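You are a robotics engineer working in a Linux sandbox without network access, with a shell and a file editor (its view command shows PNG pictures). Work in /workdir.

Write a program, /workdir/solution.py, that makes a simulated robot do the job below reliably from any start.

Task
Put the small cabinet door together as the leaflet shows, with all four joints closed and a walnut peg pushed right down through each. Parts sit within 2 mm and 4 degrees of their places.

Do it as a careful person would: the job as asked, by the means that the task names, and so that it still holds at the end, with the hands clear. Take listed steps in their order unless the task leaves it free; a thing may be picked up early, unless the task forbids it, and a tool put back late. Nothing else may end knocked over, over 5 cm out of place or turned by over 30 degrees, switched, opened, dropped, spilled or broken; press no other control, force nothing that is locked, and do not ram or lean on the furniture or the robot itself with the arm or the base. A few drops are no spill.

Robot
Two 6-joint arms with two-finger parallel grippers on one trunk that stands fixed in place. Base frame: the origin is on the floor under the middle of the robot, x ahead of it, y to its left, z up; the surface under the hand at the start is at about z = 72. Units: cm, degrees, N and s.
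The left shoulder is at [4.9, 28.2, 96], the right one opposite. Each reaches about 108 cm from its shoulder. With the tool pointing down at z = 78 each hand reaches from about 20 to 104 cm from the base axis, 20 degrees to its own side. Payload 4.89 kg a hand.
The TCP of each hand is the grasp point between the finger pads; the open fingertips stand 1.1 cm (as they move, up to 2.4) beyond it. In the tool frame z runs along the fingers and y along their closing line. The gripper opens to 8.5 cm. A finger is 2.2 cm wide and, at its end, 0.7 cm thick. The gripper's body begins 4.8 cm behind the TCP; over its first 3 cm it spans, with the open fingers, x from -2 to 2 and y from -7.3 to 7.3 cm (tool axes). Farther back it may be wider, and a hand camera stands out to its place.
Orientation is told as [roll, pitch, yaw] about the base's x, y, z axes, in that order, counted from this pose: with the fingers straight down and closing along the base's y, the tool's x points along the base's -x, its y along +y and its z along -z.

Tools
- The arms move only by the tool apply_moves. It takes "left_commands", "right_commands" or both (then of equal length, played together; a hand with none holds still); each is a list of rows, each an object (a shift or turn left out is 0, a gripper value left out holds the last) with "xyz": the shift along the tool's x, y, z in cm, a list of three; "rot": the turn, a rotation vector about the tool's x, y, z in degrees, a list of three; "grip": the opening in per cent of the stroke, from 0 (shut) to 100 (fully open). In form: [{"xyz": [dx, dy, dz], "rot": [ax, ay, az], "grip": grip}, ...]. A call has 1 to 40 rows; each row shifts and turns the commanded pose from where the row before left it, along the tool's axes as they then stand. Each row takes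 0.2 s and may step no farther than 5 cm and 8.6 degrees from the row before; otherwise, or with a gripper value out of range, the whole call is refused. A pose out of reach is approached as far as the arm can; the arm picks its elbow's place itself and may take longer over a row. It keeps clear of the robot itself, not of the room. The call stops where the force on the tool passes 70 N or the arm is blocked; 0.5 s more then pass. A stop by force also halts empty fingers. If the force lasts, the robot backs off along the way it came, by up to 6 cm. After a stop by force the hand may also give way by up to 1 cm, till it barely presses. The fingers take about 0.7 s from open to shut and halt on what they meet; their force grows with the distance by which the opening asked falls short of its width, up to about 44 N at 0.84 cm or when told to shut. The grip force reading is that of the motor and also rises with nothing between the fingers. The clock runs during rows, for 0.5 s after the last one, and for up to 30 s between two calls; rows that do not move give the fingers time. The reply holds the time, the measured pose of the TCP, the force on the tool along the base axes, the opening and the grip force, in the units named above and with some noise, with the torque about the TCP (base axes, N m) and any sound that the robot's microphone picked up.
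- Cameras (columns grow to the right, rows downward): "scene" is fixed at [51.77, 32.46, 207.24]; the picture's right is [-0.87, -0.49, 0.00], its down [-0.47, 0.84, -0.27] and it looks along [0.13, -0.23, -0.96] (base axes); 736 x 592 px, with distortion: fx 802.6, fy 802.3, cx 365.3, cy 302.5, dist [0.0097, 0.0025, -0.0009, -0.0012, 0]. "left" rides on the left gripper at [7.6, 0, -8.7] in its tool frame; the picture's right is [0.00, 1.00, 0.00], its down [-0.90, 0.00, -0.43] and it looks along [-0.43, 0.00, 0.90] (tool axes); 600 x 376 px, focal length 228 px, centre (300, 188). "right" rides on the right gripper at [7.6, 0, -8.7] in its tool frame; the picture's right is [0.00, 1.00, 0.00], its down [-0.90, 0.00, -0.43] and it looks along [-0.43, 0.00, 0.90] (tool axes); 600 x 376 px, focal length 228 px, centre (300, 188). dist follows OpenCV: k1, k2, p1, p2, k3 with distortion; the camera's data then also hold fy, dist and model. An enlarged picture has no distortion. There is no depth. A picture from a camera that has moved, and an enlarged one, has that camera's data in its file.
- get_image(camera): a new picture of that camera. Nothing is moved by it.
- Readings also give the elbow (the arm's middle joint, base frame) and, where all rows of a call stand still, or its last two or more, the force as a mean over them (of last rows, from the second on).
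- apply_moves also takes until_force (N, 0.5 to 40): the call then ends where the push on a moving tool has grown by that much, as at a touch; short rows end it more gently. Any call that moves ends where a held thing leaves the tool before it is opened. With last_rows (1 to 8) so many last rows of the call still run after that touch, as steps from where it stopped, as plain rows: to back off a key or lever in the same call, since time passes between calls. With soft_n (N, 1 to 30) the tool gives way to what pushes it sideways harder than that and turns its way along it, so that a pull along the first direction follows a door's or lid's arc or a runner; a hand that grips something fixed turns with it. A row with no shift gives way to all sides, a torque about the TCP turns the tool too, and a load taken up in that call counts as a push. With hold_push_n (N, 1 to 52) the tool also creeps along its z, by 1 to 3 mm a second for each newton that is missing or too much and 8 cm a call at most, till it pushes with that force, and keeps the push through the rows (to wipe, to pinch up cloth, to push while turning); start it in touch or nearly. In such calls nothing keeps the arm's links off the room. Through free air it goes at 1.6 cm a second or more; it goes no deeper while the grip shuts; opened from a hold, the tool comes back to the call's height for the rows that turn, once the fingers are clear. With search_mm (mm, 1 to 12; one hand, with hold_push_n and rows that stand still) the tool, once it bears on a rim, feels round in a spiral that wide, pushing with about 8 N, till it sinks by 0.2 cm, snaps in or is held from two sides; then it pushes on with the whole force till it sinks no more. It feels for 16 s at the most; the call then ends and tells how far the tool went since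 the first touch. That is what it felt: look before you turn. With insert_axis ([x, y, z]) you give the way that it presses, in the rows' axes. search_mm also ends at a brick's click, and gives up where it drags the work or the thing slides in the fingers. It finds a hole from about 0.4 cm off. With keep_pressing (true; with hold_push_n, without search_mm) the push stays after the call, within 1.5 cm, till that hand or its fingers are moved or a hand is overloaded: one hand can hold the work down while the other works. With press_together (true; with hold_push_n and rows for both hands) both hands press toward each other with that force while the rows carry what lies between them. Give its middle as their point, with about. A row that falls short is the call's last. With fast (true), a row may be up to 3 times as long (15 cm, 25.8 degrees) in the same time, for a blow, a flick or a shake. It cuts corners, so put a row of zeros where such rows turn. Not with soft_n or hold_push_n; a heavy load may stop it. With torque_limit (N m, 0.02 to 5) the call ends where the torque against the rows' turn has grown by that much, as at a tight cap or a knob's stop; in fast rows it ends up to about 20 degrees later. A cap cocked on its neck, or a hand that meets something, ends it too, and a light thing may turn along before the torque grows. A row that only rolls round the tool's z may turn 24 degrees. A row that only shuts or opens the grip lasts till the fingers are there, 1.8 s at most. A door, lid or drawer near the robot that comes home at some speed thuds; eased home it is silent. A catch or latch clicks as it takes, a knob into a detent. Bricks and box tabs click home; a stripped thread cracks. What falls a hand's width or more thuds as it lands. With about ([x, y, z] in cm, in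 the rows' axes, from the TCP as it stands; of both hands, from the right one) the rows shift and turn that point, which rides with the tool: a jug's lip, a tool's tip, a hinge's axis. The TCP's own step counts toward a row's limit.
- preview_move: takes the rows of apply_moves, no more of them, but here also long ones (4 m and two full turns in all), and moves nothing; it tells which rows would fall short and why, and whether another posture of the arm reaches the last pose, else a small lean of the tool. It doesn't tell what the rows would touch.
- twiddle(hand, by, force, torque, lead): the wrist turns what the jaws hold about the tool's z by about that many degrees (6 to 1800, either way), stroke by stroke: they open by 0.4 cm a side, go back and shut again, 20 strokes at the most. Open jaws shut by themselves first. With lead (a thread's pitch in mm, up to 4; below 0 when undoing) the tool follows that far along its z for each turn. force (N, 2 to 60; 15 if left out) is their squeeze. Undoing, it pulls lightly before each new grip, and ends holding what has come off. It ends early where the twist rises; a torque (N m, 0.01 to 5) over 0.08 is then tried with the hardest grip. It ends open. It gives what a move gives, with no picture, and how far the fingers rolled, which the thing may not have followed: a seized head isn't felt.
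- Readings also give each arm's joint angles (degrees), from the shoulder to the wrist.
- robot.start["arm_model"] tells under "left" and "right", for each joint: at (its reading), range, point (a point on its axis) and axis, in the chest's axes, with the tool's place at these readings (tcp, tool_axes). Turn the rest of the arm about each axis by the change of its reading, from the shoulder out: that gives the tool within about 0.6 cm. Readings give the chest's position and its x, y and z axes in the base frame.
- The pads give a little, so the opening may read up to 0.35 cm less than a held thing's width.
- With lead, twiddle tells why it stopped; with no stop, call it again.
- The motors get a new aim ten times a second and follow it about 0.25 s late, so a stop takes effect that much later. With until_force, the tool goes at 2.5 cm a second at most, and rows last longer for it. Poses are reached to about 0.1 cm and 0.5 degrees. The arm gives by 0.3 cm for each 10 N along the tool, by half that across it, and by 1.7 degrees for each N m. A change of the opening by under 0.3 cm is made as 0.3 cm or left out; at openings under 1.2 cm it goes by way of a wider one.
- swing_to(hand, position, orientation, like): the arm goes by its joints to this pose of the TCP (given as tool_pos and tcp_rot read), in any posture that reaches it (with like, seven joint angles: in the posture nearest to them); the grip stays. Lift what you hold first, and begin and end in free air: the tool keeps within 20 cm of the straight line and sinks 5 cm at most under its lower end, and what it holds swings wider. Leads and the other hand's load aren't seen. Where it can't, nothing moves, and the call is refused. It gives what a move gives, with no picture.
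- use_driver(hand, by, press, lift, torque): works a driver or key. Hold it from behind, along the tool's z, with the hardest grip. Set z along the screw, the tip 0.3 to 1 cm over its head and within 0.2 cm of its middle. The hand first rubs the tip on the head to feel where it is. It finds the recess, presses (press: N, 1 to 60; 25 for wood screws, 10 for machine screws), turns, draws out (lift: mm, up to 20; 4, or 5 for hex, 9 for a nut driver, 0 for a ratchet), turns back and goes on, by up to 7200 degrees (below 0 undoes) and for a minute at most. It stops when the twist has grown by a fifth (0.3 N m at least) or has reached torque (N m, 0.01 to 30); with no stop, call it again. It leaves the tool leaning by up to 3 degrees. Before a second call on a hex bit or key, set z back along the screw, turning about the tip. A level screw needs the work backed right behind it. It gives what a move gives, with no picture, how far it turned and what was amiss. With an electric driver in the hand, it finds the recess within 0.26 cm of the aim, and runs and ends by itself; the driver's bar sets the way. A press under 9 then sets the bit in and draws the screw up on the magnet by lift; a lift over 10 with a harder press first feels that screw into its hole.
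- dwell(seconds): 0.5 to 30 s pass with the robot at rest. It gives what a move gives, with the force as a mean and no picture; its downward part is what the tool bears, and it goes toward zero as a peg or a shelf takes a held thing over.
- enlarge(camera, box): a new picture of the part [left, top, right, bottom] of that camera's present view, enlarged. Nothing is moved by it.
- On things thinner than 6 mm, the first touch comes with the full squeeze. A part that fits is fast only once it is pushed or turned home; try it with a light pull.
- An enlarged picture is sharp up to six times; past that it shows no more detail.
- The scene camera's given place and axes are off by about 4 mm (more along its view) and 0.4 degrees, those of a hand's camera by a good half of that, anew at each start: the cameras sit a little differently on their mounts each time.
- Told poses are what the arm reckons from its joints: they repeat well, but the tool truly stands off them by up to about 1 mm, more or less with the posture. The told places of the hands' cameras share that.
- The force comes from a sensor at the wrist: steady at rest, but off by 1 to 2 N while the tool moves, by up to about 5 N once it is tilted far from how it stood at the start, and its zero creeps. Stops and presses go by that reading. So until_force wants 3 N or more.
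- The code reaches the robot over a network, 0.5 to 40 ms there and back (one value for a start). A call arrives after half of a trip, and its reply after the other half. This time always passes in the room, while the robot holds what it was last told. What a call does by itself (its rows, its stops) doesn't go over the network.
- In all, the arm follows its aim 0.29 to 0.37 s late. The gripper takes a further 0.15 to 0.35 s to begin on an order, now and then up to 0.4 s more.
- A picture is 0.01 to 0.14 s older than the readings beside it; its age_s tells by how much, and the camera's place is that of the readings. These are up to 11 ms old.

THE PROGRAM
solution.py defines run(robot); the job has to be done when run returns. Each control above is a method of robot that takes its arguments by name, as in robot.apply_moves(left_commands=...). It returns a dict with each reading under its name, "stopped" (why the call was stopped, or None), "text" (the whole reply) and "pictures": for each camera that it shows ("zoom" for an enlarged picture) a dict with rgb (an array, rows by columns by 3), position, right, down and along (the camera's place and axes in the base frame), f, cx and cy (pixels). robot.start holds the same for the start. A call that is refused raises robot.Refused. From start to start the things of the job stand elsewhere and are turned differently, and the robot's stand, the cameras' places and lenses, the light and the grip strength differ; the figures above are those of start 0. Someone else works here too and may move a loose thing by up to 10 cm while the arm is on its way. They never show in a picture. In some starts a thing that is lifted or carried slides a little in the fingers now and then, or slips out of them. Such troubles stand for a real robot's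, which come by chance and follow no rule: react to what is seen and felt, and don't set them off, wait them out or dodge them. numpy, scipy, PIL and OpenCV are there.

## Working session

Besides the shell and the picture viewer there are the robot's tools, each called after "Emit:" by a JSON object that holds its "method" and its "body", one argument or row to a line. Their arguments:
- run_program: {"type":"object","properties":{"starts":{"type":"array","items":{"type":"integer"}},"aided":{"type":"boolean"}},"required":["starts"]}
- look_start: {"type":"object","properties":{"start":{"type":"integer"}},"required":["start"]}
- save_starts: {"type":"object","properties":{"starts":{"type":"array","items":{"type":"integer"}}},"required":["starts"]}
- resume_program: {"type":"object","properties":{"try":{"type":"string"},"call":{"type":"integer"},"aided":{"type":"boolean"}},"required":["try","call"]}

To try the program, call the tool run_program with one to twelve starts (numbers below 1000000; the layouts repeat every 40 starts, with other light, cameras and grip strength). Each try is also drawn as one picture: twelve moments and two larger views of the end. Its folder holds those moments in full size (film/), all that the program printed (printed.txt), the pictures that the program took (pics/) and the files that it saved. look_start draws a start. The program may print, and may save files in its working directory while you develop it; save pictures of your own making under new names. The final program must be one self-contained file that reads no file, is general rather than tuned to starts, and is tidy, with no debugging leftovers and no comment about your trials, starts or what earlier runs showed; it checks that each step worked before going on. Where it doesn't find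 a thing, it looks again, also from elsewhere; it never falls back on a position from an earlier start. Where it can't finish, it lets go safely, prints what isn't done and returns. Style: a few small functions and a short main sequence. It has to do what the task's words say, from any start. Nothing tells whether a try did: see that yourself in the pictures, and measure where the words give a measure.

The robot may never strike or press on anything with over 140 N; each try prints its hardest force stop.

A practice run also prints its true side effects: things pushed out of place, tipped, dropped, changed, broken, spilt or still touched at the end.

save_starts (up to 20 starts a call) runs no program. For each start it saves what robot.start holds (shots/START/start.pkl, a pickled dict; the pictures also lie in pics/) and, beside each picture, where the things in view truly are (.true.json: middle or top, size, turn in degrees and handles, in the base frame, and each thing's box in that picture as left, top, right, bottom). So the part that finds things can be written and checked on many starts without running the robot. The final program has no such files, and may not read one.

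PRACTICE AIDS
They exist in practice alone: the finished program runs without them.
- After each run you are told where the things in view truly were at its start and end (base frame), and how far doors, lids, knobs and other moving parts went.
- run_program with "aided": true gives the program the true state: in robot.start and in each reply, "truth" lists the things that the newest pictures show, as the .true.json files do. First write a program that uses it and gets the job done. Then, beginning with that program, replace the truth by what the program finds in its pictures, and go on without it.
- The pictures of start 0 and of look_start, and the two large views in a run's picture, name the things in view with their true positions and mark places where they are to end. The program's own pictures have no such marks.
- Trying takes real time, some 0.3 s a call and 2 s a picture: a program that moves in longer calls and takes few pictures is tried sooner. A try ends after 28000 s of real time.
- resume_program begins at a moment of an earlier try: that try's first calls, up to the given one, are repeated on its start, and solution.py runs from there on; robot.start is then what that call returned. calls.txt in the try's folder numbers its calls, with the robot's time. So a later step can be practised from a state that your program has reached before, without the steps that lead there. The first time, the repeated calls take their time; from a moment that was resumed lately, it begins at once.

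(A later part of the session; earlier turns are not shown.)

Emit:
{"method": "run_program", "body": {
  "starts": [60,61,62,63,64,65,66,67,68,69],
  "aided": false
}}

```text
start 60: the program ran to its end; ended at 753 s after 328 calls; force stops 0; side effects: none; picture: runs/036_start60/film.png
truly, at the start (base frame, cm): door stile middle [60.0, 23.2, 72.9], turned 85.0 degrees; door rail middle [72.2, 42.5, 72.9], turned 177.0 degrees; door rail middle [82.4, 25.6, 72.9], turned -117.0 degrees; raised panel middle [69.9, 6.2, 72.9], turned 85.0 degrees; door stile middle [59.5, -22.7, 72.9], turned -108.0 degrees; walnut peg middle [87.3, -10.2, 73.6], turned -137.0 degrees; walnut peg middle [87.5, -20.2, 73.6], turned -55.0 degrees; walnut peg middle [69.7, -12.5, 73.6], turned -102.0 degrees; walnut peg middle [89.1, -36.3, 73.6], turned 151.0 degrees; peg block middle [76.0, -23.0, 72.9], turned -90.0 degrees
truly, at the end (base frame, cm): door stile middle [78.6, 5.1, 72.9], turned -90.0 degrees; door rail middle [74.6, -4.5, 72.9], turned 90.0 degrees; door rail middle [74.6, 14.7, 72.9], turned -90.0 degrees; raised panel middle [74.6, 5.1, 72.9], turned 90.0 degrees; door stile middle [70.6, 5.1, 72.9], turned 90.0 degrees; walnut peg middle [78.2, 14.6, 73.9], turned -106.0 degrees; walnut peg middle [71.0, -4.6, 73.9], turned -25.0 degrees; walnut peg middle [78.2, -4.5, 73.9], turned -73.0 degrees; walnut peg middle [70.9, 14.7, 73.9], turned -179.0 degrees
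The door is together and pegged.

start 61: the program ran to its end; ended at 788 s after 351 calls; force stops 0; side effects: none; picture: runs/036_start61/film.png
truly, at the start (base frame, cm): door stile middle [63.9, 9.1, 72.9], turned -91.0 degrees; door rail middle [62.3, -10.9, 72.9], turned -133.0 degrees; door rail middle [77.6, 29.8, 72.9], turned 61.0 degrees; raised panel middle [86.3, 18.7, 72.9], turned -14.0 degrees; door stile middle [71.3, -17.4, 72.9], turned -94.0 degrees; walnut peg middle [86.3, -19.4, 73.6], turned 105.0 degrees; walnut peg middle [78.7, -13.1, 73.6], turned -158.0 degrees; walnut peg middle [78.6, -29.3, 74.4], turned -96.0 degrees; walnut peg middle [60.7, -26.1, 73.6], turned -136.0 degrees; peg block middle [78.8, -27.3, 72.9], turned -96.0 degrees
truly, at the end (base frame, cm): door stile middle [83.6, 0.1, 72.9], turned -90.0 degrees; door rail middle [79.6, -9.5, 72.9], turned 90.0 degrees; door rail middle [79.6, 9.7, 72.9], turned -90.0 degrees; raised panel middle [79.6, 0.2, 72.9], turned -90.0 degrees; door stile middle [75.6, 0.1, 72.9], turned 90.0 degrees; walnut peg middle [83.2, 9.7, 73.9], turned 135.0 degrees; walnut peg middle [76.0, -9.5, 73.9], turned -161.0 degrees; walnut peg middle [83.2, -9.5, 73.9], turned -96.0 degrees; walnut peg middle [76.0, 9.7, 73.9], turned -107.0 degrees
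The door is together and pegged.

start 62: the program ran to its end; ended at 845 s after 380 calls; force stops 0; side effects: none; picture: runs/036_start62/film.png
truly, at the start (base frame, cm): door stile middle [77.5, 7.1, 72.9], turned -56.0 degrees; door rail middle [89.1, 30.9, 72.9], turned -129.0 degrees; door rail middle [87.2, 20.1, 72.9], turned -111.0 degrees; raised panel middle [109.5, 19.9, 72.9], turned 55.0 degrees; door stile middle [55.0, -7.4, 72.9], turned 16.0 degrees; walnut peg middle [70.4, -1.8, 73.6], turned 82.0 degrees; walnut peg middle [78.3, -22.5, 73.6], turned 37.0 degrees; walnut peg middle [69.9, -24.4, 73.6], turned 50.0 degrees; walnut peg middle [74.8, -25.9, 73.6], turned -21.0 degrees; peg block middle [69.3, -17.0, 72.9], turned -135.0 degrees; ash short plank middle [94.4, -40.6, 134.0], turned -138.0 degrees
truly, at the end (base frame, cm): door stile middle [90.7, 0.8, 72.9], turned -135.0 degrees; door rail middle [81.1, -3.1, 72.9], turned 45.0 degrees; door rail middle [94.7, 10.5, 72.9], turned -135.0 degrees; raised panel middle [87.9, 3.6, 72.9], turned 45.0 degrees; door stile middle [85.1, 6.5, 72.9], turned 45.0 degrees; walnut peg middle [97.2, 7.9, 73.9], turned 111.0 degrees; walnut peg middle [83.6, -5.7, 73.9], turned 68.0 degrees; walnut peg middle [78.6, -0.5, 73.9], turned 79.0 degrees; walnut peg middle [92.2, 13.0, 73.9], turned 11.0 degrees; peg block middle [69.3, -17.0, 72.9], turned -135.0 degrees
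Setback: the rail slipped out of the fingers
Setback: the panel is not where it was
The door is together and pegged.

start 63: the program ran to its end; ended at 726 s after 324 calls; force stops 0; side effects: none; picture: runs/036_start63/film.png
truly, at the start (base frame, cm): door stile middle [73.1, -2.4, 72.9], turned -5.0 degrees; door rail middle [67.9, 28.4, 72.9], turned 65.0 degrees; door rail middle [82.6, 20.8, 72.9], turned -92.0 degrees; raised panel middle [82.8, 37.1, 72.9], turned -46.0 degrees; door stile middle [70.3, -22.0, 72.9], turned 116.0 degrees; walnut peg middle [85.6, -10.7, 73.6], turned 148.0 degrees; walnut peg middle [90.6, -24.6, 73.6], turned -65.0 degrees; walnut peg middle [83.6, -25.7, 74.4], turned -101.0 degrees; walnut peg middle [96.7, -35.2, 73.6], turned 132.0 degrees; peg block middle [84.0, -23.7, 72.9], turned -101.0 degrees
truly, at the end (base frame, cm): door stile middle [88.6, 4.7, 72.9], turned -90.0 degrees; door rail middle [84.6, 14.4, 72.9], turned -90.0 degrees; door rail middle [84.6, -4.9, 72.9], turned 90.0 degrees; raised panel middle [84.6, 4.7, 72.9], turned -90.0 degrees; door stile middle [80.6, 4.7, 72.9], turned 90.0 degrees; walnut peg middle [88.2, 14.3, 73.9], turned 151.0 degrees; walnut peg middle [88.2, -4.9, 73.9], turned -36.0 degrees; walnut peg middle [81.0, -4.9, 73.9], turned -71.0 degrees; walnut peg middle [81.0, 14.4, 73.9], turned 164.0 degrees
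The door is together and pegged.

start 64: the program ran to its end; ended at 730 s after 321 calls; force stops 0; side effects: none; picture: runs/036_start64/film.png
truly, at the start (base frame, cm): door stile middle [78.7, 26.9, 72.9], turned -6.0 degrees; door rail middle [60.2, 21.5, 72.9], turned -111.0 degrees; door rail middle [65.6, 38.7, 72.9], turned 142.0 degrees; raised panel middle [78.1, 47.9, 72.9], turned 74.0 degrees; door stile middle [66.7, -9.0, 72.9], turned 97.0 degrees; walnut peg middle [75.5, 2.4, 73.6], turned 42.0 degrees; walnut peg middle [85.3, -11.7, 73.6], turned 158.0 degrees; walnut peg middle [69.6, -28.9, 73.6], turned 63.0 degrees; walnut peg middle [73.2, -33.8, 73.6], turned 96.0 degrees; peg block middle [81.0, -23.0, 72.9], turned -90.0 degrees
truly, at the end (base frame, cm): door stile middle [75.6, 5.2, 72.9], turned 90.0 degrees; door rail middle [79.6, 14.8, 72.9], turned -90.0 degrees; door rail middle [79.6, -4.4, 72.9], turned 90.0 degrees; raised panel middle [79.7, 5.1, 72.9], turned -90.0 degrees; door stile middle [83.6, 5.2, 72.9], turned -90.0 degrees; walnut peg middle [83.2, -4.4, 73.9], turned 43.0 degrees; walnut peg middle [83.2, 14.8, 73.9], turned -172.0 degrees; walnut peg middle [76.0, -4.4, 73.9], turned 94.0 degrees; walnut peg middle [76.0, 14.8, 73.9], turned 127.0 degrees
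The door is together and pegged.

start 65: the program ran to its end; ended at 783 s after 345 calls; force stops 0; side effects: none; picture: runs/036_start65/film.png
truly, at the start (base frame, cm): door stile middle [80.4, -0.6, 72.9], turned -91.0 degrees; door rail middle [70.2, 20.4, 72.9], turned 75.0 degrees; door rail middle [67.0, 37.2, 72.9], turned 171.0 degrees; raised panel middle [88.0, 26.3, 72.9], turned 94.0 degrees; door stile middle [68.2, -6.7, 72.9], turned -109.0 degrees; walnut peg middle [89.0, -20.2, 73.6], turned 144.0 degrees; walnut peg middle [80.7, -15.7, 73.6], turned 101.0 degrees; walnut peg middle [66.9, -21.7, 73.6], turned 30.0 degrees; walnut peg middle [88.7, -35.7, 73.6], turned -6.0 degrees; peg block middle [81.0, -28.0, 72.9], turned -90.0 degrees
truly, at the end (base frame, cm): door stile middle [83.6, -0.5, 72.9], turned -90.0 degrees; door rail middle [79.5, 9.0, 72.9], turned -90.0 degrees; door rail middle [79.6, -10.2, 72.9], turned 90.0 degrees; raised panel middle [79.6, -0.6, 72.9], turned 90.0 degrees; door stile middle [75.5, -0.6, 72.9], turned 90.0 degrees; walnut peg middle [83.2, -10.1, 73.9], turned 144.0 degrees; walnut peg middle [83.1, 9.1, 73.9], turned 132.0 degrees; walnut peg middle [76.0, -10.2, 73.9], turned 30.0 degrees; walnut peg middle [75.9, 9.0, 73.9], turned 23.0 degrees
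Setback: a stile of the door is not where it was
The door is together and pegged.

start 66: the program ran to its end; ended at 1232 s after 546 calls; force stops 0; side effects: none; picture: runs/036_start66/film.png
truly, at the start (base frame, cm): door stile middle [81.6, 24.3, 72.9], turned 33.0 degrees; door rail middle [64.0, 16.0, 72.9], turned 39.0 degrees; door rail middle [65.8, 46.9, 72.9], turned 51.0 degrees; raised panel middle [86.0, 53.0, 72.9], turned 132.0 degrees; door stile middle [69.5, -4.8, 72.9], turned 137.0 degrees; walnut peg middle [95.7, -9.7, 73.6], turned -2.0 degrees; walnut peg middle [91.1, -20.5, 73.6], turned 67.0 degrees; walnut peg middle [106.0, -16.7, 73.6], turned 134.0 degrees; walnut peg middle [92.3, -15.9, 73.6], turned -24.0 degrees
truly, at the end (base frame, cm): door stile middle [88.6, 9.7, 72.9], turned -90.0 degrees; door rail middle [84.6, 19.3, 72.9], turned -90.0 degrees; door rail middle [84.6, 0.1, 72.9], turned 90.0 degrees; raised panel middle [84.5, 9.7, 72.9], turned 90.0 degrees; door stile middle [80.6, 9.7, 72.9], turned 90.0 degrees; walnut peg middle [88.2, 19.4, 73.9], turned -15.0 degrees; walnut peg middle [81.0, 0.1, 73.9], turned 99.0 degrees; walnut peg middle [81.0, 19.3, 73.9], turned 163.0 degrees; walnut peg middle [88.2, 0.1, 73.9], turned 8.0 degrees
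Setback: the stile slipped out of the fingers
Setback: the stile slipped out of the fingers
Setback: the panel slipped out of the fingers
Setback: the panel slipped out of the fingers
Setback: the panel slipped out of the fingers
Setback: the peg slipped out of the fingers
The door is together and pegged.

start 67: the program ran to its end; ended at 865 s after 383 calls; force stops 0; side effects: none; picture: runs/036_start67/film.png
truly, at the start (base frame, cm): door stile middle [95.8, 12.1, 72.9], turned 93.0 degrees; door rail middle [71.8, 7.9, 72.9], turned -15.0 degrees; door rail middle [78.1, 25.2, 72.9], turned -9.0 degrees; raised panel middle [67.9, 43.4, 72.9], turned 107.0 degrees; door stile middle [69.2, -5.8, 72.9], turned 25.0 degrees; walnut peg middle [73.7, -18.4, 73.6], turned 4.0 degrees; walnut peg middle [84.7, -12.1, 73.6], turned -42.0 degrees; walnut peg middle [88.6, -25.3, 73.6], turned -43.0 degrees; walnut peg middle [86.9, -29.0, 73.6], turned -93.0 degrees; peg block middle [81.0, -23.0, 72.9], turned -90.0 degrees
truly, at the end (base frame, cm): door stile middle [75.6, 5.0, 72.9], turned 90.0 degrees; door rail middle [79.6, -4.6, 72.9], turned 90.0 degrees; door rail middle [79.6, 14.6, 72.9], turned -90.0 degrees; raised panel middle [79.6, 5.0, 72.9], turned 90.0 degrees; door stile middle [83.6, 5.0, 72.9], turned -90.0 degrees; walnut peg middle [83.2, -4.6, 73.9], turned 34.0 degrees; walnut peg middle [83.2, 14.6, 73.9], turned -15.0 degrees; walnut peg middle [76.0, -4.6, 73.9], turned -14.0 degrees; walnut peg middle [76.0, 14.6, 73.9], turned -63.0 degrees
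Setback: the fingers missed the panel
The door is together and pegged.

start 68: the program ran to its end; ended at 943 s after 423 calls; force stops 0; side effects: none; picture: runs/036_start68/film.png
truly, at the start (base frame, cm): door stile middle [72.4, 3.4, 72.9], turned -135.0 degrees; door rail middle [87.5, 30.9, 72.9], turned 65.0 degrees; door rail middle [66.0, 27.2, 72.9], turned 122.0 degrees; raised panel middle [87.1, 19.1, 72.9], turned -175.0 degrees; door stile middle [65.0, -20.6, 72.9], turned 111.0 degrees; walnut peg middle [87.1, -21.9, 73.6], turned 155.0 degrees; walnut peg middle [91.0, -25.8, 73.6], turned 170.0 degrees; walnut peg middle [98.6, -37.2, 73.6], turned -166.0 degrees; walnut peg middle [89.9, -43.2, 73.6], turned 21.0 degrees; peg block middle [81.0, -33.0, 72.9], turned -90.0 degrees
truly, at the end (base frame, cm): door stile middle [83.6, -5.1, 72.9], turned -90.0 degrees; door rail middle [79.6, -14.7, 72.9], turned 90.0 degrees; door rail middle [79.6, 4.5, 72.9], turned -90.0 degrees; raised panel middle [79.7, -5.1, 72.9], turned 90.0 degrees; door stile middle [75.6, -5.1, 72.9], turned 90.0 degrees; walnut peg middle [83.2, 4.4, 73.9], turned -174.0 degrees; walnut peg middle [83.2, -14.8, 73.9], turned 168.0 degrees; walnut peg middle [76.0, 4.5, 73.9], turned -136.0 degrees; walnut peg middle [76.0, -14.7, 73.9], turned -136.0 degrees
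Setback: the rail is not where it was
Setback: the peg slipped out of the fingers
Setback: the peg slipped out of the fingers
The door is together and pegged.

start 69: the program ran to its end; ended at 861 s after 363 calls; force stops 0; side effects: none; picture: runs/036_start69/film.png
truly, at the start (base frame, cm): door stile middle [76.1, -6.1, 72.9], turned 87.0 degrees; door rail middle [62.4, 13.1, 72.9], turned 132.0 degrees; door rail middle [71.3, 38.8, 72.9], turned -40.0 degrees; raised panel middle [75.5, 23.6, 72.9], turned -178.0 degrees; door stile middle [65.7, -9.8, 72.9], turned 84.0 degrees; walnut peg middle [72.4, -20.6, 73.6], turned 140.0 degrees; walnut peg middle [78.5, -24.0, 73.6], turned -46.0 degrees; walnut peg middle [80.0, -38.7, 73.6], turned 34.0 degrees; walnut peg middle [69.6, -32.8, 73.6], turned 162.0 degrees; peg block middle [83.9, -32.1, 72.9], turned -95.0 degrees
truly, at the end (base frame, cm): door stile middle [83.6, -0.3, 72.9], turned -90.0 degrees; door rail middle [79.6, 9.2, 72.9], turned -90.0 degrees; door rail middle [79.6, -10.0, 72.9], turned 90.0 degrees; raised panel middle [79.7, -0.2, 72.9], turned 90.0 degrees; door stile middle [75.6, -0.4, 72.9], turned 90.0 degrees; walnut peg middle [83.2, 9.2, 73.9], turned 169.0 degrees; walnut peg middle [83.2, -9.9, 73.9], turned -46.0 degrees; walnut peg middle [76.0, 9.2, 73.9], turned 76.0 degrees; walnut peg middle [76.0, -10.0, 73.9], turned 162.0 degrees
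Setback: the stile slipped out of the fingers
The door is together and pegged.
```

```bash
cd /workdir; ls runs/036_start66 runs/036_start66/film | head -40; cat runs/036_start66/printed.txt; md5sum solution.py; cp solution.py tmp/final_v1.py; ls tmp | head -120 | tr '\n' ' '
```

```text
runs/036_start66:
calls.txt
film
film.png
pics
printed.txt
solution.py

runs/036_start66/film:
00_0s.png
01_43s.png
02_77s.png
03_115s.png
04_180s.png
05_270s.png
06_433s.png
07_601s.png
08_799s.png
09_937s.png
10_1098s.png
11_1232s.png
Setback: the stile slipped out of the fingers
Setback: the stile slipped out of the fingers
Setback: the panel slipped out of the fingers
Setback: the panel slipped out of the fingers
Setback: the panel slipped out of the fingers
Setback: the peg slipped out of the fingers
The door is together and pegged.
533dfa02d0dce52b9f5552ecae462fc8  solution.py
a.png b.png base.py base2.py collect.py data.py dl.sh e.py fences.py final_v1.py lay.py layouts.pkl lg.sh lib.py lint.py list.py m0.png m1.png m2.png m3.png m4.png meas.py mk.sh mkres.py mkres2.py mont.py mos.py o1.txt o2.txt s0.txt s1.txt sim.py simv.py src_v1 src_v2 src_v3 src_v4 src_v5 stats.py strip.py sub.py t1.py t2.py t20.py t21.py t22.py t23.py t24.py t25.py t26.py t27.py t28.py t29.py t3.py t30.py t31.py t32.py t33.py t34.py t35.py t36.py t37.py t38.py t39.py t4.py t5.py t6.py t7.py t8.py v.py v2.py x12.py x_cal.py x_drop.py x_drop2.py x_key.py x_lie.py x_press.py x_res.py x_res2.py z_notes.py z_wrap.py 
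```

View /workdir/runs/036_start66/film.png

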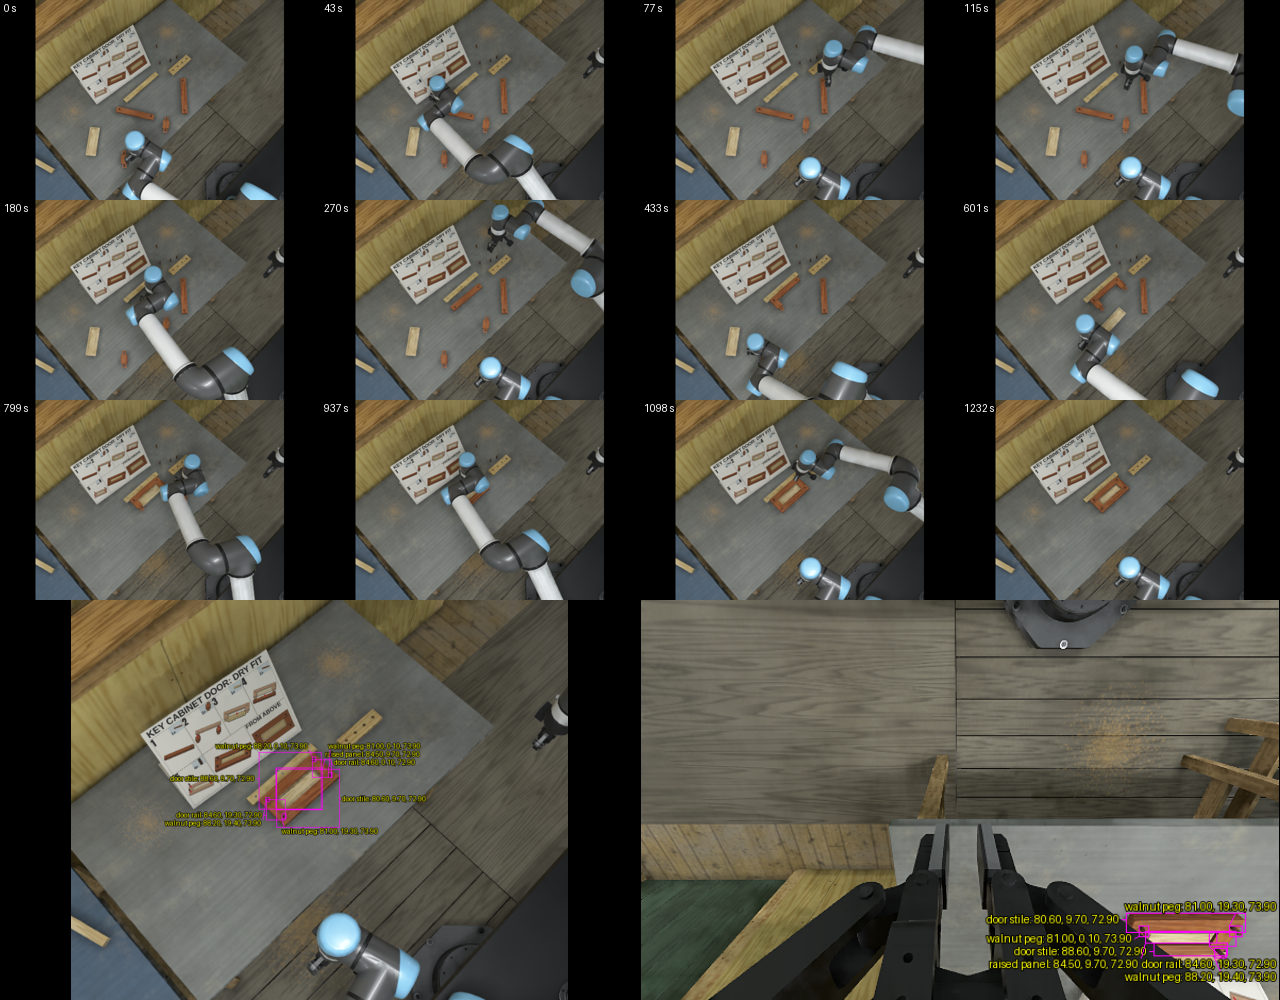

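Emit:
{"method": "run_program", "body": {
  "starts": [30,31,32,33,34,35,36,37,38,39],
  "aided": false
}}

```text
start 30: the program ran to its end; ended at 943 s after 421 calls; force stops 0; side effects: none; picture: runs/037_start30/film.png
truly, at the start (base frame, cm): door stile middle [79.0, 11.6, 72.9], turned -93.0 degrees; door rail middle [65.3, 18.7, 72.9], turned -89.0 degrees; door rail middle [66.8, -11.2, 72.9], turned -138.0 degrees; raised panel middle [95.0, 27.1, 72.9], turned -124.0 degrees; door stile middle [74.7, -32.8, 72.9], turned -69.0 degrees; walnut peg middle [98.7, -25.9, 73.6], turned 101.0 degrees; walnut peg middle [96.8, -29.0, 73.6], turned 80.0 degrees; walnut peg middle [101.9, -23.1, 73.6], turned 19.0 degrees; walnut peg middle [96.1, -35.7, 73.6], turned 179.0 degrees; peg block middle [86.0, -33.0, 72.9], turned -90.0 degrees
truly, at the end (base frame, cm): door stile middle [88.6, -5.1, 72.9], turned -90.0 degrees; door rail middle [84.6, 4.5, 72.9], turned -90.0 degrees; door rail middle [84.6, -14.7, 72.9], turned 90.0 degrees; raised panel middle [84.6, -5.1, 72.9], turned 90.0 degrees; door stile middle [80.6, -5.1, 72.9], turned 90.0 degrees; walnut peg middle [88.2, -14.7, 73.9], turned 71.0 degrees; walnut peg middle [81.0, -14.6, 73.9], turned 75.0 degrees; walnut peg middle [88.2, 4.5, 73.9], turned 48.0 degrees; walnut peg middle [81.0, 4.5, 73.9], turned -151.0 degrees
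Setback: the fingers met something on the way to the panel
Setback: the panel slipped out of the fingers
The door is together and pegged.

start 31: the program ran to its end; ended at 764 s after 334 calls; force stops 0; side effects: none; picture: runs/037_start31/film.png
truly, at the start (base frame, cm): door stile middle [86.0, 2.7, 72.9], turned -88.0 degrees; door rail middle [65.8, -14.3, 72.9], turned 90.0 degrees; door rail middle [70.3, 23.3, 72.9], turned 169.0 degrees; raised panel middle [84.0, 23.3, 72.9], turned -33.0 degrees; door stile middle [69.2, -30.8, 72.9], turned 77.0 degrees; walnut peg middle [81.7, -13.8, 73.6], turned -43.0 degrees; walnut peg middle [92.5, -29.3, 73.6], turned -128.0 degrees; walnut peg middle [81.8, -25.9, 73.6], turned 149.0 degrees; walnut peg middle [78.3, -39.3, 73.6], turned 132.0 degrees; peg block middle [86.0, -28.0, 72.9], turned -90.0 degrees
truly, at the end (base frame, cm): door stile middle [88.6, 0.3, 72.9], turned -90.0 degrees; door rail middle [84.6, -9.3, 72.9], turned 90.0 degrees; door rail middle [84.6, 9.9, 72.9], turned -90.0 degrees; raised panel middle [84.6, 0.4, 72.9], turned -90.0 degrees; door stile middle [80.6, 0.3, 72.9], turned 90.0 degrees; walnut peg middle [88.2, 9.9, 73.9], turned -14.0 degrees; walnut peg middle [81.0, -9.3, 73.9], turned -130.0 degrees; walnut peg middle [88.2, -9.3, 73.9], turned 149.0 degrees; walnut peg middle [81.0, 9.8, 73.9], turned 162.0 degrees
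The door is together and pegged.

start 32: the program ran to its end; ended at 884 s after 397 calls; force stops 0; side effects: none; picture: runs/037_start32/film.png
truly, at the start (base frame, cm): door stile middle [77.2, -12.3, 72.9], turned -167.0 degrees; door rail middle [77.5, 17.6, 72.9], turned -140.0 degrees; door rail middle [65.3, 5.0, 72.9], turned 165.0 degrees; raised panel middle [90.8, 19.7, 72.9], turned -78.0 degrees; door stile middle [65.5, -43.5, 72.9], turned -113.0 degrees; walnut peg middle [72.1, -20.9, 73.6], turned -74.0 degrees; walnut peg middle [78.1, -23.2, 73.6], turned -69.0 degrees; walnut peg middle [74.4, -37.9, 73.6], turned -95.0 degrees; walnut peg middle [91.3, -39.0, 73.6], turned -112.0 degrees; peg block middle [86.0, -33.0, 72.9], turned -90.0 degrees
truly, at the end (base frame, cm): door stile middle [88.6, -4.7, 72.9], turned -90.0 degrees; door rail middle [84.6, 4.8, 72.9], turned -90.0 degrees; door rail middle [84.6, -14.4, 72.9], turned 90.0 degrees; raised panel middle [84.5, -4.7, 72.9], turned -90.0 degrees; door stile middle [80.6, -4.8, 72.9], turned 90.0 degrees; walnut peg middle [88.2, -14.3, 73.9], turned -74.0 degrees; walnut peg middle [88.2, 4.8, 73.9], turned -40.0 degrees; walnut peg middle [81.0, -14.4, 73.9], turned -96.0 degrees; walnut peg middle [81.0, 4.9, 73.9], turned -80.0 degrees
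Setback: the rail slipped out of the fingers
Setback: the panel slipped out of the fingers
The door is together and pegged.

start 33: the program ran to its end; ended at 1064 s after 470 calls; force stops 0; side effects: none; picture: runs/037_start33/film.png
truly, at the start (base frame, cm): door stile middle [81.5, -16.4, 72.9], turned -138.0 degrees; door rail middle [78.8, 28.0, 72.9], turned 140.0 degrees; door rail middle [83.5, 14.7, 72.9], turned 75.0 degrees; raised panel middle [106.9, 34.2, 72.9], turned -46.0 degrees; door stile middle [62.0, 9.4, 72.9], turned 76.0 degrees; walnut peg middle [78.3, 3.3, 73.6], turned 32.0 degrees; walnut peg middle [69.9, 1.2, 73.6], turned -45.0 degrees; walnut peg middle [74.2, -13.8, 74.4], turned -138.0 degrees; walnut peg middle [63.3, -6.4, 73.6], turned -88.0 degrees; peg block middle [75.7, -12.5, 72.9], turned -138.0 degrees
truly, at the end (base frame, cm): door stile middle [85.6, 14.1, 72.9], turned 45.0 degrees; door rail middle [95.2, 18.0, 72.9], turned -135.0 degrees; door rail middle [81.6, 4.4, 72.9], turned 45.0 degrees; raised panel middle [88.4, 11.2, 72.9], turned 45.0 degrees; door stile middle [91.2, 8.4, 72.9], turned -135.0 degrees; walnut peg middle [97.7, 15.4, 73.9], turned 61.0 degrees; walnut peg middle [84.1, 1.9, 73.9], turned -45.0 degrees; walnut peg middle [92.7, 20.6, 73.9], turned -106.0 degrees; walnut peg middle [79.1, 7.1, 73.9], turned -87.0 degrees
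Setback: the stile slipped out of the fingers
Setback: the stile slipped out of the fingers
Setback: the stile slipped out of the fingers
The door is together and pegged.

start 34: the program ran to its end; ended at 733 s after 329 calls; force stops 0; side effects: none; picture: runs/037_start34/film.png
truly, at the start (base frame, cm): door stile middle [74.0, 14.9, 72.9], turned 164.0 degrees; door rail middle [82.2, 33.1, 72.9], turned -94.0 degrees; door rail middle [68.0, 32.5, 72.9], turned 18.0 degrees; raised panel middle [86.2, 51.7, 72.9], turned -108.0 degrees; door stile middle [66.5, -17.5, 72.9], turned -96.0 degrees; walnut peg middle [75.2, 0.3, 73.6], turned 27.0 degrees; walnut peg middle [77.6, -4.0, 73.6], turned 73.0 degrees; walnut peg middle [79.1, -10.9, 73.6], turned 52.0 degrees; walnut peg middle [82.8, -29.6, 73.6], turned 109.0 degrees; peg block middle [86.0, -18.0, 72.9], turned -90.0 degrees
truly, at the end (base frame, cm): door stile middle [88.6, 10.0, 72.9], turned -90.0 degrees; door rail middle [84.5, 19.6, 72.9], turned -90.0 degrees; door rail middle [84.6, 0.4, 72.9], turned 90.0 degrees; raised panel middle [84.6, 9.9, 72.9], turned 90.0 degrees; door stile middle [80.6, 10.0, 72.9], turned 90.0 degrees; walnut peg middle [88.1, 19.6, 73.9], turned 55.0 degrees; walnut peg middle [81.0, 0.4, 73.9], turned 74.0 degrees; walnut peg middle [88.2, 0.4, 73.9], turned 80.0 degrees; walnut peg middle [80.9, 19.6, 73.9], turned 139.0 degrees
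The door is together and pegged.

start 35: the program ran to its end; ended at 992 s after 426 calls; force stops 0; side effects: none; picture: runs/037_start35/film.png
truly, at the start (base frame, cm): door stile middle [95.2, -13.1, 72.9], turned 84.0 degrees; door rail middle [83.7, 16.4, 72.9], turned -8.0 degrees; door rail middle [70.0, 4.1, 72.9], turned 108.0 degrees; raised panel middle [88.9, 46.4, 72.9], turned -139.0 degrees; door stile middle [68.6, -27.7, 72.9], turned -96.0 degrees; walnut peg middle [81.1, -10.8, 73.6], turned -156.0 degrees; walnut peg middle [78.1, -21.7, 73.6], turned -173.0 degrees; walnut peg middle [92.6, -27.6, 73.6], turned 113.0 degrees; walnut peg middle [84.3, -39.4, 73.6], turned -7.0 degrees
truly, at the end (base frame, cm): door stile middle [88.6, 5.1, 72.9], turned -90.0 degrees; door rail middle [84.6, 14.7, 72.9], turned -90.0 degrees; door rail middle [84.6, -4.5, 72.9], turned 90.0 degrees; raised panel middle [84.6, 5.0, 72.9], turned 90.0 degrees; door stile middle [80.6, 5.1, 72.9], turned 90.0 degrees; walnut peg middle [88.2, 14.7, 73.9], turned -127.0 degrees; walnut peg middle [88.2, -4.5, 73.9], turned -140.0 degrees; walnut peg middle [81.0, -4.5, 73.9], turned 142.0 degrees; walnut peg middle [81.0, 14.7, 73.9], turned -48.0 degrees
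Setback: the peg slipped out of the fingers
The door is together and pegged.

start 36: the program ran to its end; ended at 906 s after 407 calls; force stops 0; side effects: none; picture: runs/037_start36/film.png
truly, at the start (base frame, cm): door stile middle [65.8, -9.7, 72.9], turned -115.0 degrees; door rail middle [97.8, 5.2, 72.9], turned 17.0 degrees; door rail middle [82.2, -7.4, 72.9], turned 67.0 degrees; raised panel middle [72.1, 9.6, 72.9], turned 175.0 degrees; door stile middle [75.6, -27.3, 72.9], turned 90.0 degrees; walnut peg middle [96.4, -25.4, 73.6], turned 142.0 degrees; walnut peg middle [96.4, -33.3, 73.6], turned -39.0 degrees; walnut peg middle [96.1, -39.4, 73.6], turned 156.0 degrees; walnut peg middle [79.3, -46.4, 73.6], turned -157.0 degrees; peg block middle [86.0, -33.0, 72.9], turned -90.0 degrees
truly, at the end (base frame, cm): door stile middle [88.6, -4.8, 72.9], turned -90.0 degrees; door rail middle [84.6, -14.4, 72.9], turned 90.0 degrees; door rail middle [84.6, 4.8, 72.9], turned -90.0 degrees; raised panel middle [84.5, -4.9, 72.9], turned 90.0 degrees; door stile middle [80.6, -4.8, 72.9], turned 90.0 degrees; walnut peg middle [88.2, 4.8, 73.9], turned 170.0 degrees; walnut peg middle [88.2, -14.4, 73.9], turned -40.0 degrees; walnut peg middle [81.0, -14.4, 73.9], turned 157.0 degrees; walnut peg middle [81.0, 4.8, 73.9], turned -128.0 degrees
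Setback: the panel does not enter
The door is together and pegged.

start 37: the program ran to its end; ended at 887 s after 391 calls; force stops 0; side effects: none; picture: runs/037_start37/film.png
truly, at the start (base frame, cm): door stile middle [71.7, -2.5, 72.9], turned 79.0 degrees; door rail middle [81.0, 6.3, 72.9], turned -13.0 degrees; door rail middle [62.1, -2.8, 72.9], turned 0.0 degrees; raised panel middle [96.7, 28.4, 72.9], turned -92.0 degrees; door stile middle [63.1, -31.1, 72.9], turned -99.0 degrees; walnut peg middle [71.0, -20.9, 73.6], turned -161.0 degrees; walnut peg middle [75.6, -21.5, 73.6], turned -25.0 degrees; walnut peg middle [90.0, -42.8, 73.6], turned 81.0 degrees; walnut peg middle [91.4, -38.0, 73.6], turned -155.0 degrees; peg block middle [81.0, -38.0, 72.9], turned -90.0 degrees
truly, at the end (base frame, cm): door stile middle [83.6, -10.3, 72.9], turned -90.0 degrees; door rail middle [79.6, -19.9, 72.9], turned 90.0 degrees; door rail middle [79.6, -0.7, 72.9], turned -90.0 degrees; raised panel middle [79.5, -10.3, 72.9], turned -90.0 degrees; door stile middle [75.6, -10.3, 72.9], turned 90.0 degrees; walnut peg middle [83.2, -0.7, 73.9], turned -132.0 degrees; walnut peg middle [83.2, -19.9, 73.9], turned -22.0 degrees; walnut peg middle [76.0, -0.8, 73.9], turned 109.0 degrees; walnut peg middle [76.0, -19.9, 73.9], turned -156.0 degrees
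Setback: the rail is not where it was
The door is together and pegged.

start 38: the program ran to its end; ended at 916 s after 410 calls; force stops 0; side effects: none; picture: runs/037_start38/film.png
truly, at the start (base frame, cm): door stile middle [86.0, 21.9, 72.9], turned 94.0 degrees; door rail middle [52.5, 19.5, 72.9], turned -16.0 degrees; door rail middle [66.3, 4.2, 72.9], turned 86.0 degrees; raised panel middle [65.5, 37.6, 72.9], turned 45.0 degrees; door stile middle [61.5, -29.1, 72.9], turned -110.0 degrees; walnut peg middle [65.9, -8.5, 73.6], turned 8.0 degrees; walnut peg middle [61.0, -10.0, 73.6], turned -56.0 degrees; walnut peg middle [83.1, -15.4, 73.6], turned -175.0 degrees; walnut peg middle [91.6, -23.2, 73.6], turned 34.0 degrees; peg block middle [76.0, -18.0, 72.9], turned -90.0 degrees
truly, at the end (base frame, cm): door stile middle [78.6, 10.0, 72.9], turned -90.0 degrees; door rail middle [74.6, 19.5, 72.9], turned -90.0 degrees; door rail middle [74.6, 0.3, 72.9], turned 90.0 degrees; raised panel middle [74.6, 9.9, 72.9], turned -90.0 degrees; door stile middle [70.6, 9.9, 72.9], turned 90.0 degrees; walnut peg middle [78.2, 19.6, 73.9], turned -44.0 degrees; walnut peg middle [71.0, 0.4, 73.9], turned -56.0 degrees; walnut peg middle [78.2, 0.3, 73.9], turned -144.0 degrees; walnut peg middle [71.0, 19.6, 73.9], turned 64.0 degrees
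Setback: the rail slipped out of the fingers
Setback: the peg slipped out of the fingers
The door is together and pegged.

start 39: the program ran to its end; ended at 907 s after 402 calls; force stops 0; side effects: none; picture: runs/037_start39/film.png
truly, at the start (base frame, cm): door stile middle [76.7, -3.3, 72.9], turned -95.0 degrees; door rail middle [69.3, 16.9, 72.9], turned 4.0 degrees; door rail middle [65.0, 4.1, 72.9], turned -18.0 degrees; raised panel middle [81.2, 24.8, 72.9], turned 129.0 degrees; door stile middle [64.3, -34.4, 72.9], turned -110.0 degrees; walnut peg middle [87.1, -21.7, 73.6], turned 56.0 degrees; walnut peg middle [94.6, -25.0, 73.6], turned -159.0 degrees; walnut peg middle [82.8, -32.8, 73.6], turned -174.0 degrees; walnut peg middle [95.9, -37.7, 73.6], turned 119.0 degrees; peg block middle [76.0, -28.0, 72.9], turned -90.0 degrees
truly, at the end (base frame, cm): door stile middle [78.6, 0.2, 72.9], turned -90.0 degrees; door rail middle [74.6, 9.8, 72.9], turned -90.0 degrees; door rail middle [74.6, -9.4, 72.9], turned 90.0 degrees; raised panel middle [74.6, 0.1, 72.9], turned 90.0 degrees; door stile middle [70.6, 0.2, 72.9], turned 90.0 degrees; walnut peg middle [78.2, 9.8, 73.9], turned 85.0 degrees; walnut peg middle [78.2, -9.4, 73.9], turned -160.0 degrees; walnut peg middle [71.0, -9.4, 73.9], turned -143.0 degrees; walnut peg middle [71.0, 9.8, 73.9], turned 148.0 degrees; peg block middle [76.0, -28.0, 72.9], turned -90.0 degrees
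Setback: the fingers missed the stile
The door is together and pegged.
```

```bash
cd /workdir; cat > tmp/final_check.py <<'E'
import numpy as np
# stile, stile, rail, rail, panel (x, y, turn), then four pegs (x, y, z): true end states
R={
30:([(88.6,-5.1,-90),(80.6,-5.1,90)],[(84.6,4.5,-90),(84.6,-14.7,90)],(84.6,-5.1,90),[(88.2,-14.7,73.9),(81.0,-14.6,73.9),(88.2,4.5,73.9),(81.0,4.5,73.9)]),
31:([(88.6,.3,-90),(80.6,.3,90)],[(84.6,-9.3,90),(84.6,9.9,-90)],(84.6,.4,-90),[(88.2,9.9,73.9),(81,-9.3,73.9),(88.2,-9.3,73.9),(81,9.8,73.9)]),
32:([(88.6,-4.7,-90),(80.6,-4.8,90)],[(84.6,4.8,-90),(84.6,-14.4,90)],(84.5,-4.7,-90),[(88.2,-14.3,73.9),(88.2,4.8,73.9),(81,-14.4,73.9),(81,4.9,73.9)]),
33:([(91.2,8.4,-135),(85.6,14.1,45)],[(95.2,18,-135),(81.6,4.4,45)],(88.4,11.2,45),[(97.7,15.4,73.9),(84.1,1.9,73.9),(92.7,20.6,73.9),(79.1,7.1,73.9)]),
34:([(88.6,10,-90),(80.6,10,90)],[(84.5,19.6,-90),(84.6,.4,90)],(84.6,9.9,90),[(88.1,19.6,73.9),(81,.4,73.9),(88.2,.4,73.9),(80.9,19.6,73.9)]),
35:([(88.6,5.1,-90),(80.6,5.1,90)],[(84.6,14.7,-90),(84.6,-4.5,90)],(84.6,5,90),[(88.2,14.7,73.9),(88.2,-4.5,73.9),(81,-4.5,73.9),(81,14.7,73.9)]),
36:([(88.6,-4.8,-90),(80.6,-4.8,90)],[(84.6,-14.4,90),(84.6,4.8,-90)],(84.5,-4.9,90),[(88.2,4.8,73.9),(88.2,-14.4,73.9),(81,-14.4,73.9),(81,4.8,73.9)]),
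37:([(83.6,-10.3,-90),(75.6,-10.3,90)],[(79.6,-19.9,90),(79.6,-.7,-90)],(79.5,-10.3,-90),[(83.2,-.7,73.9),(83.2,-19.9,73.9),(76,-.8,73.9),(76,-19.9,73.9)]),
38:([(78.6,10,-90),(70.6,9.9,90)],[(74.6,19.5,-90),(74.6,.3,90)],(74.6,9.9,-90),[(78.2,19.6,73.9),(71,.4,73.9),(78.2,.3,73.9),(71,19.6,73.9)]),
39:([(78.6,.2,-90),(70.6,.2,90)],[(74.6,9.8,-90),(74.6,-9.4,90)],(74.6,.1,90),[(78.2,9.8,73.9),(78.2,-9.4,73.9),(71,-9.4,73.9),(71,9.8,73.9)]),
}
for s,(st,ra,pa,pg) in R.items():
    o=np.array(st[0][:2]);a=np.radians(st[0][2]);M=np.array([[np.cos(a),np.sin(a)],[-np.sin(a),np.cos(a)]])
    L=lambda p:M@(np.array(p[:2])-o)
    d=lambda p,c:min(np.linalg.norm(L(p)-q) for q in c)
    e=dict(stile=d(st[1],[(0,-8)]),rail=max(d(r,[(9.6,-4),(-9.6,-4)]) for r in ra),panel=d(pa,[(0,-4)]),
           peg=max(d(p,[(x,y) for x in(9.6,-9.6) for y in(-.4,-7.6)]) for p in pg))
    turn=max(abs((p[2]-st[0][2]+90)%180-90) for p in [st[1],*ra,pa])
    print(s,{k:round(10*v,1) for k,v in e.items()},'mm; turn',turn,'; peg z',{p[2] for p in pg},'holes',len({tuple(np.round(L(p)/3)) for p in pg}))
E
python3 tmp/final_check.py
python3 - <<'E'
from PIL import Image
import glob
ims=[]
for s in range(30,40):
    f=sorted(glob.glob(f'/workdir/runs/037_start{s}/film/11_*.png'))[0]
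    ims.append(Image.open(f).convert('RGB'))
print(ims[0].size)
w,h=ims[0].size
W=Image.new('RGB',(4*480,3*386))
for i,m in enumerate(ims): W.paste(m.resize((480,386)),((i%4)*480,(i//4)*386))
W.save('/workdir/tmp/ends.png')
E
for s in 30 36 37 39; do echo == $s; grep -n -i "stop\|left the\|thud" runs/037_start$s/calls.txt | head -5; done; head -5 runs/037_start30/calls.txt; md5sum solution.py runs/037_start30/solution.py
```

```text
30 {'stile': np.float64(0.0), 'rail': np.float64(0.0), 'panel': np.float64(0.0), 'peg': np.float64(1.0)} mm; turn 0 ; peg z {73.9} holes 4
31 {'stile': np.float64(0.0), 'rail': np.float64(0.0), 'panel': np.float64(1.0), 'peg': np.float64(1.0)} mm; turn 0 ; peg z {73.9} holes 4
32 {'stile': np.float64(1.0), 'rail': np.float64(1.0), 'panel': np.float64(1.0), 'peg': np.float64(1.0)} mm; turn 0 ; peg z {73.9} holes 4
33 {'stile': np.float64(0.7), 'rail': np.float64(0.4), 'panel': np.float64(0.4), 'peg': np.float64(1.3)} mm; turn 0 ; peg z {73.9} holes 4
34 {'stile': np.float64(0.0), 'rail': np.float64(1.0), 'panel': np.float64(1.0), 'peg': np.float64(1.0)} mm; turn 0 ; peg z {73.9} holes 4
35 {'stile': np.float64(0.0), 'rail': np.float64(0.0), 'panel': np.float64(1.0), 'peg': np.float64(0.0)} mm; turn 0 ; peg z {73.9} holes 4
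36 {'stile': np.float64(0.0), 'rail': np.float64(0.0), 'panel': np.float64(1.4), 'peg': np.float64(0.0)} mm; turn 0 ; peg z {73.9} holes 4
37 {'stile': np.float64(0.0), 'rail': np.float64(0.0), 'panel': np.float64(1.0), 'peg': np.float64(1.0)} mm; turn 0 ; peg z {73.9} holes 4
38 {'stile': np.float64(1.0), 'rail': np.float64(1.0), 'panel': np.float64(1.0), 'peg': np.float64(1.0)} mm; turn 0 ; peg z {73.9} holes 4
39 {'stile': np.float64(0.0), 'rail': np.float64(0.0), 'panel': np.float64(1.0), 'peg': np.float64(0.0)} mm; turn 0 ; peg z {73.9} holes 4
(640, 400)
== 30
== 36
== 37
== 39
1 2.5 s apply_moves
2 2.5 s enlarge
3 4.9 s apply_moves
4 4.9 s enlarge
5 8.0 s apply_moves
533dfa02d0dce52b9f5552ecae462fc8  solution.py
533dfa02d0dce52b9f5552ecae462fc8  runs/037_start30/solution.py
```

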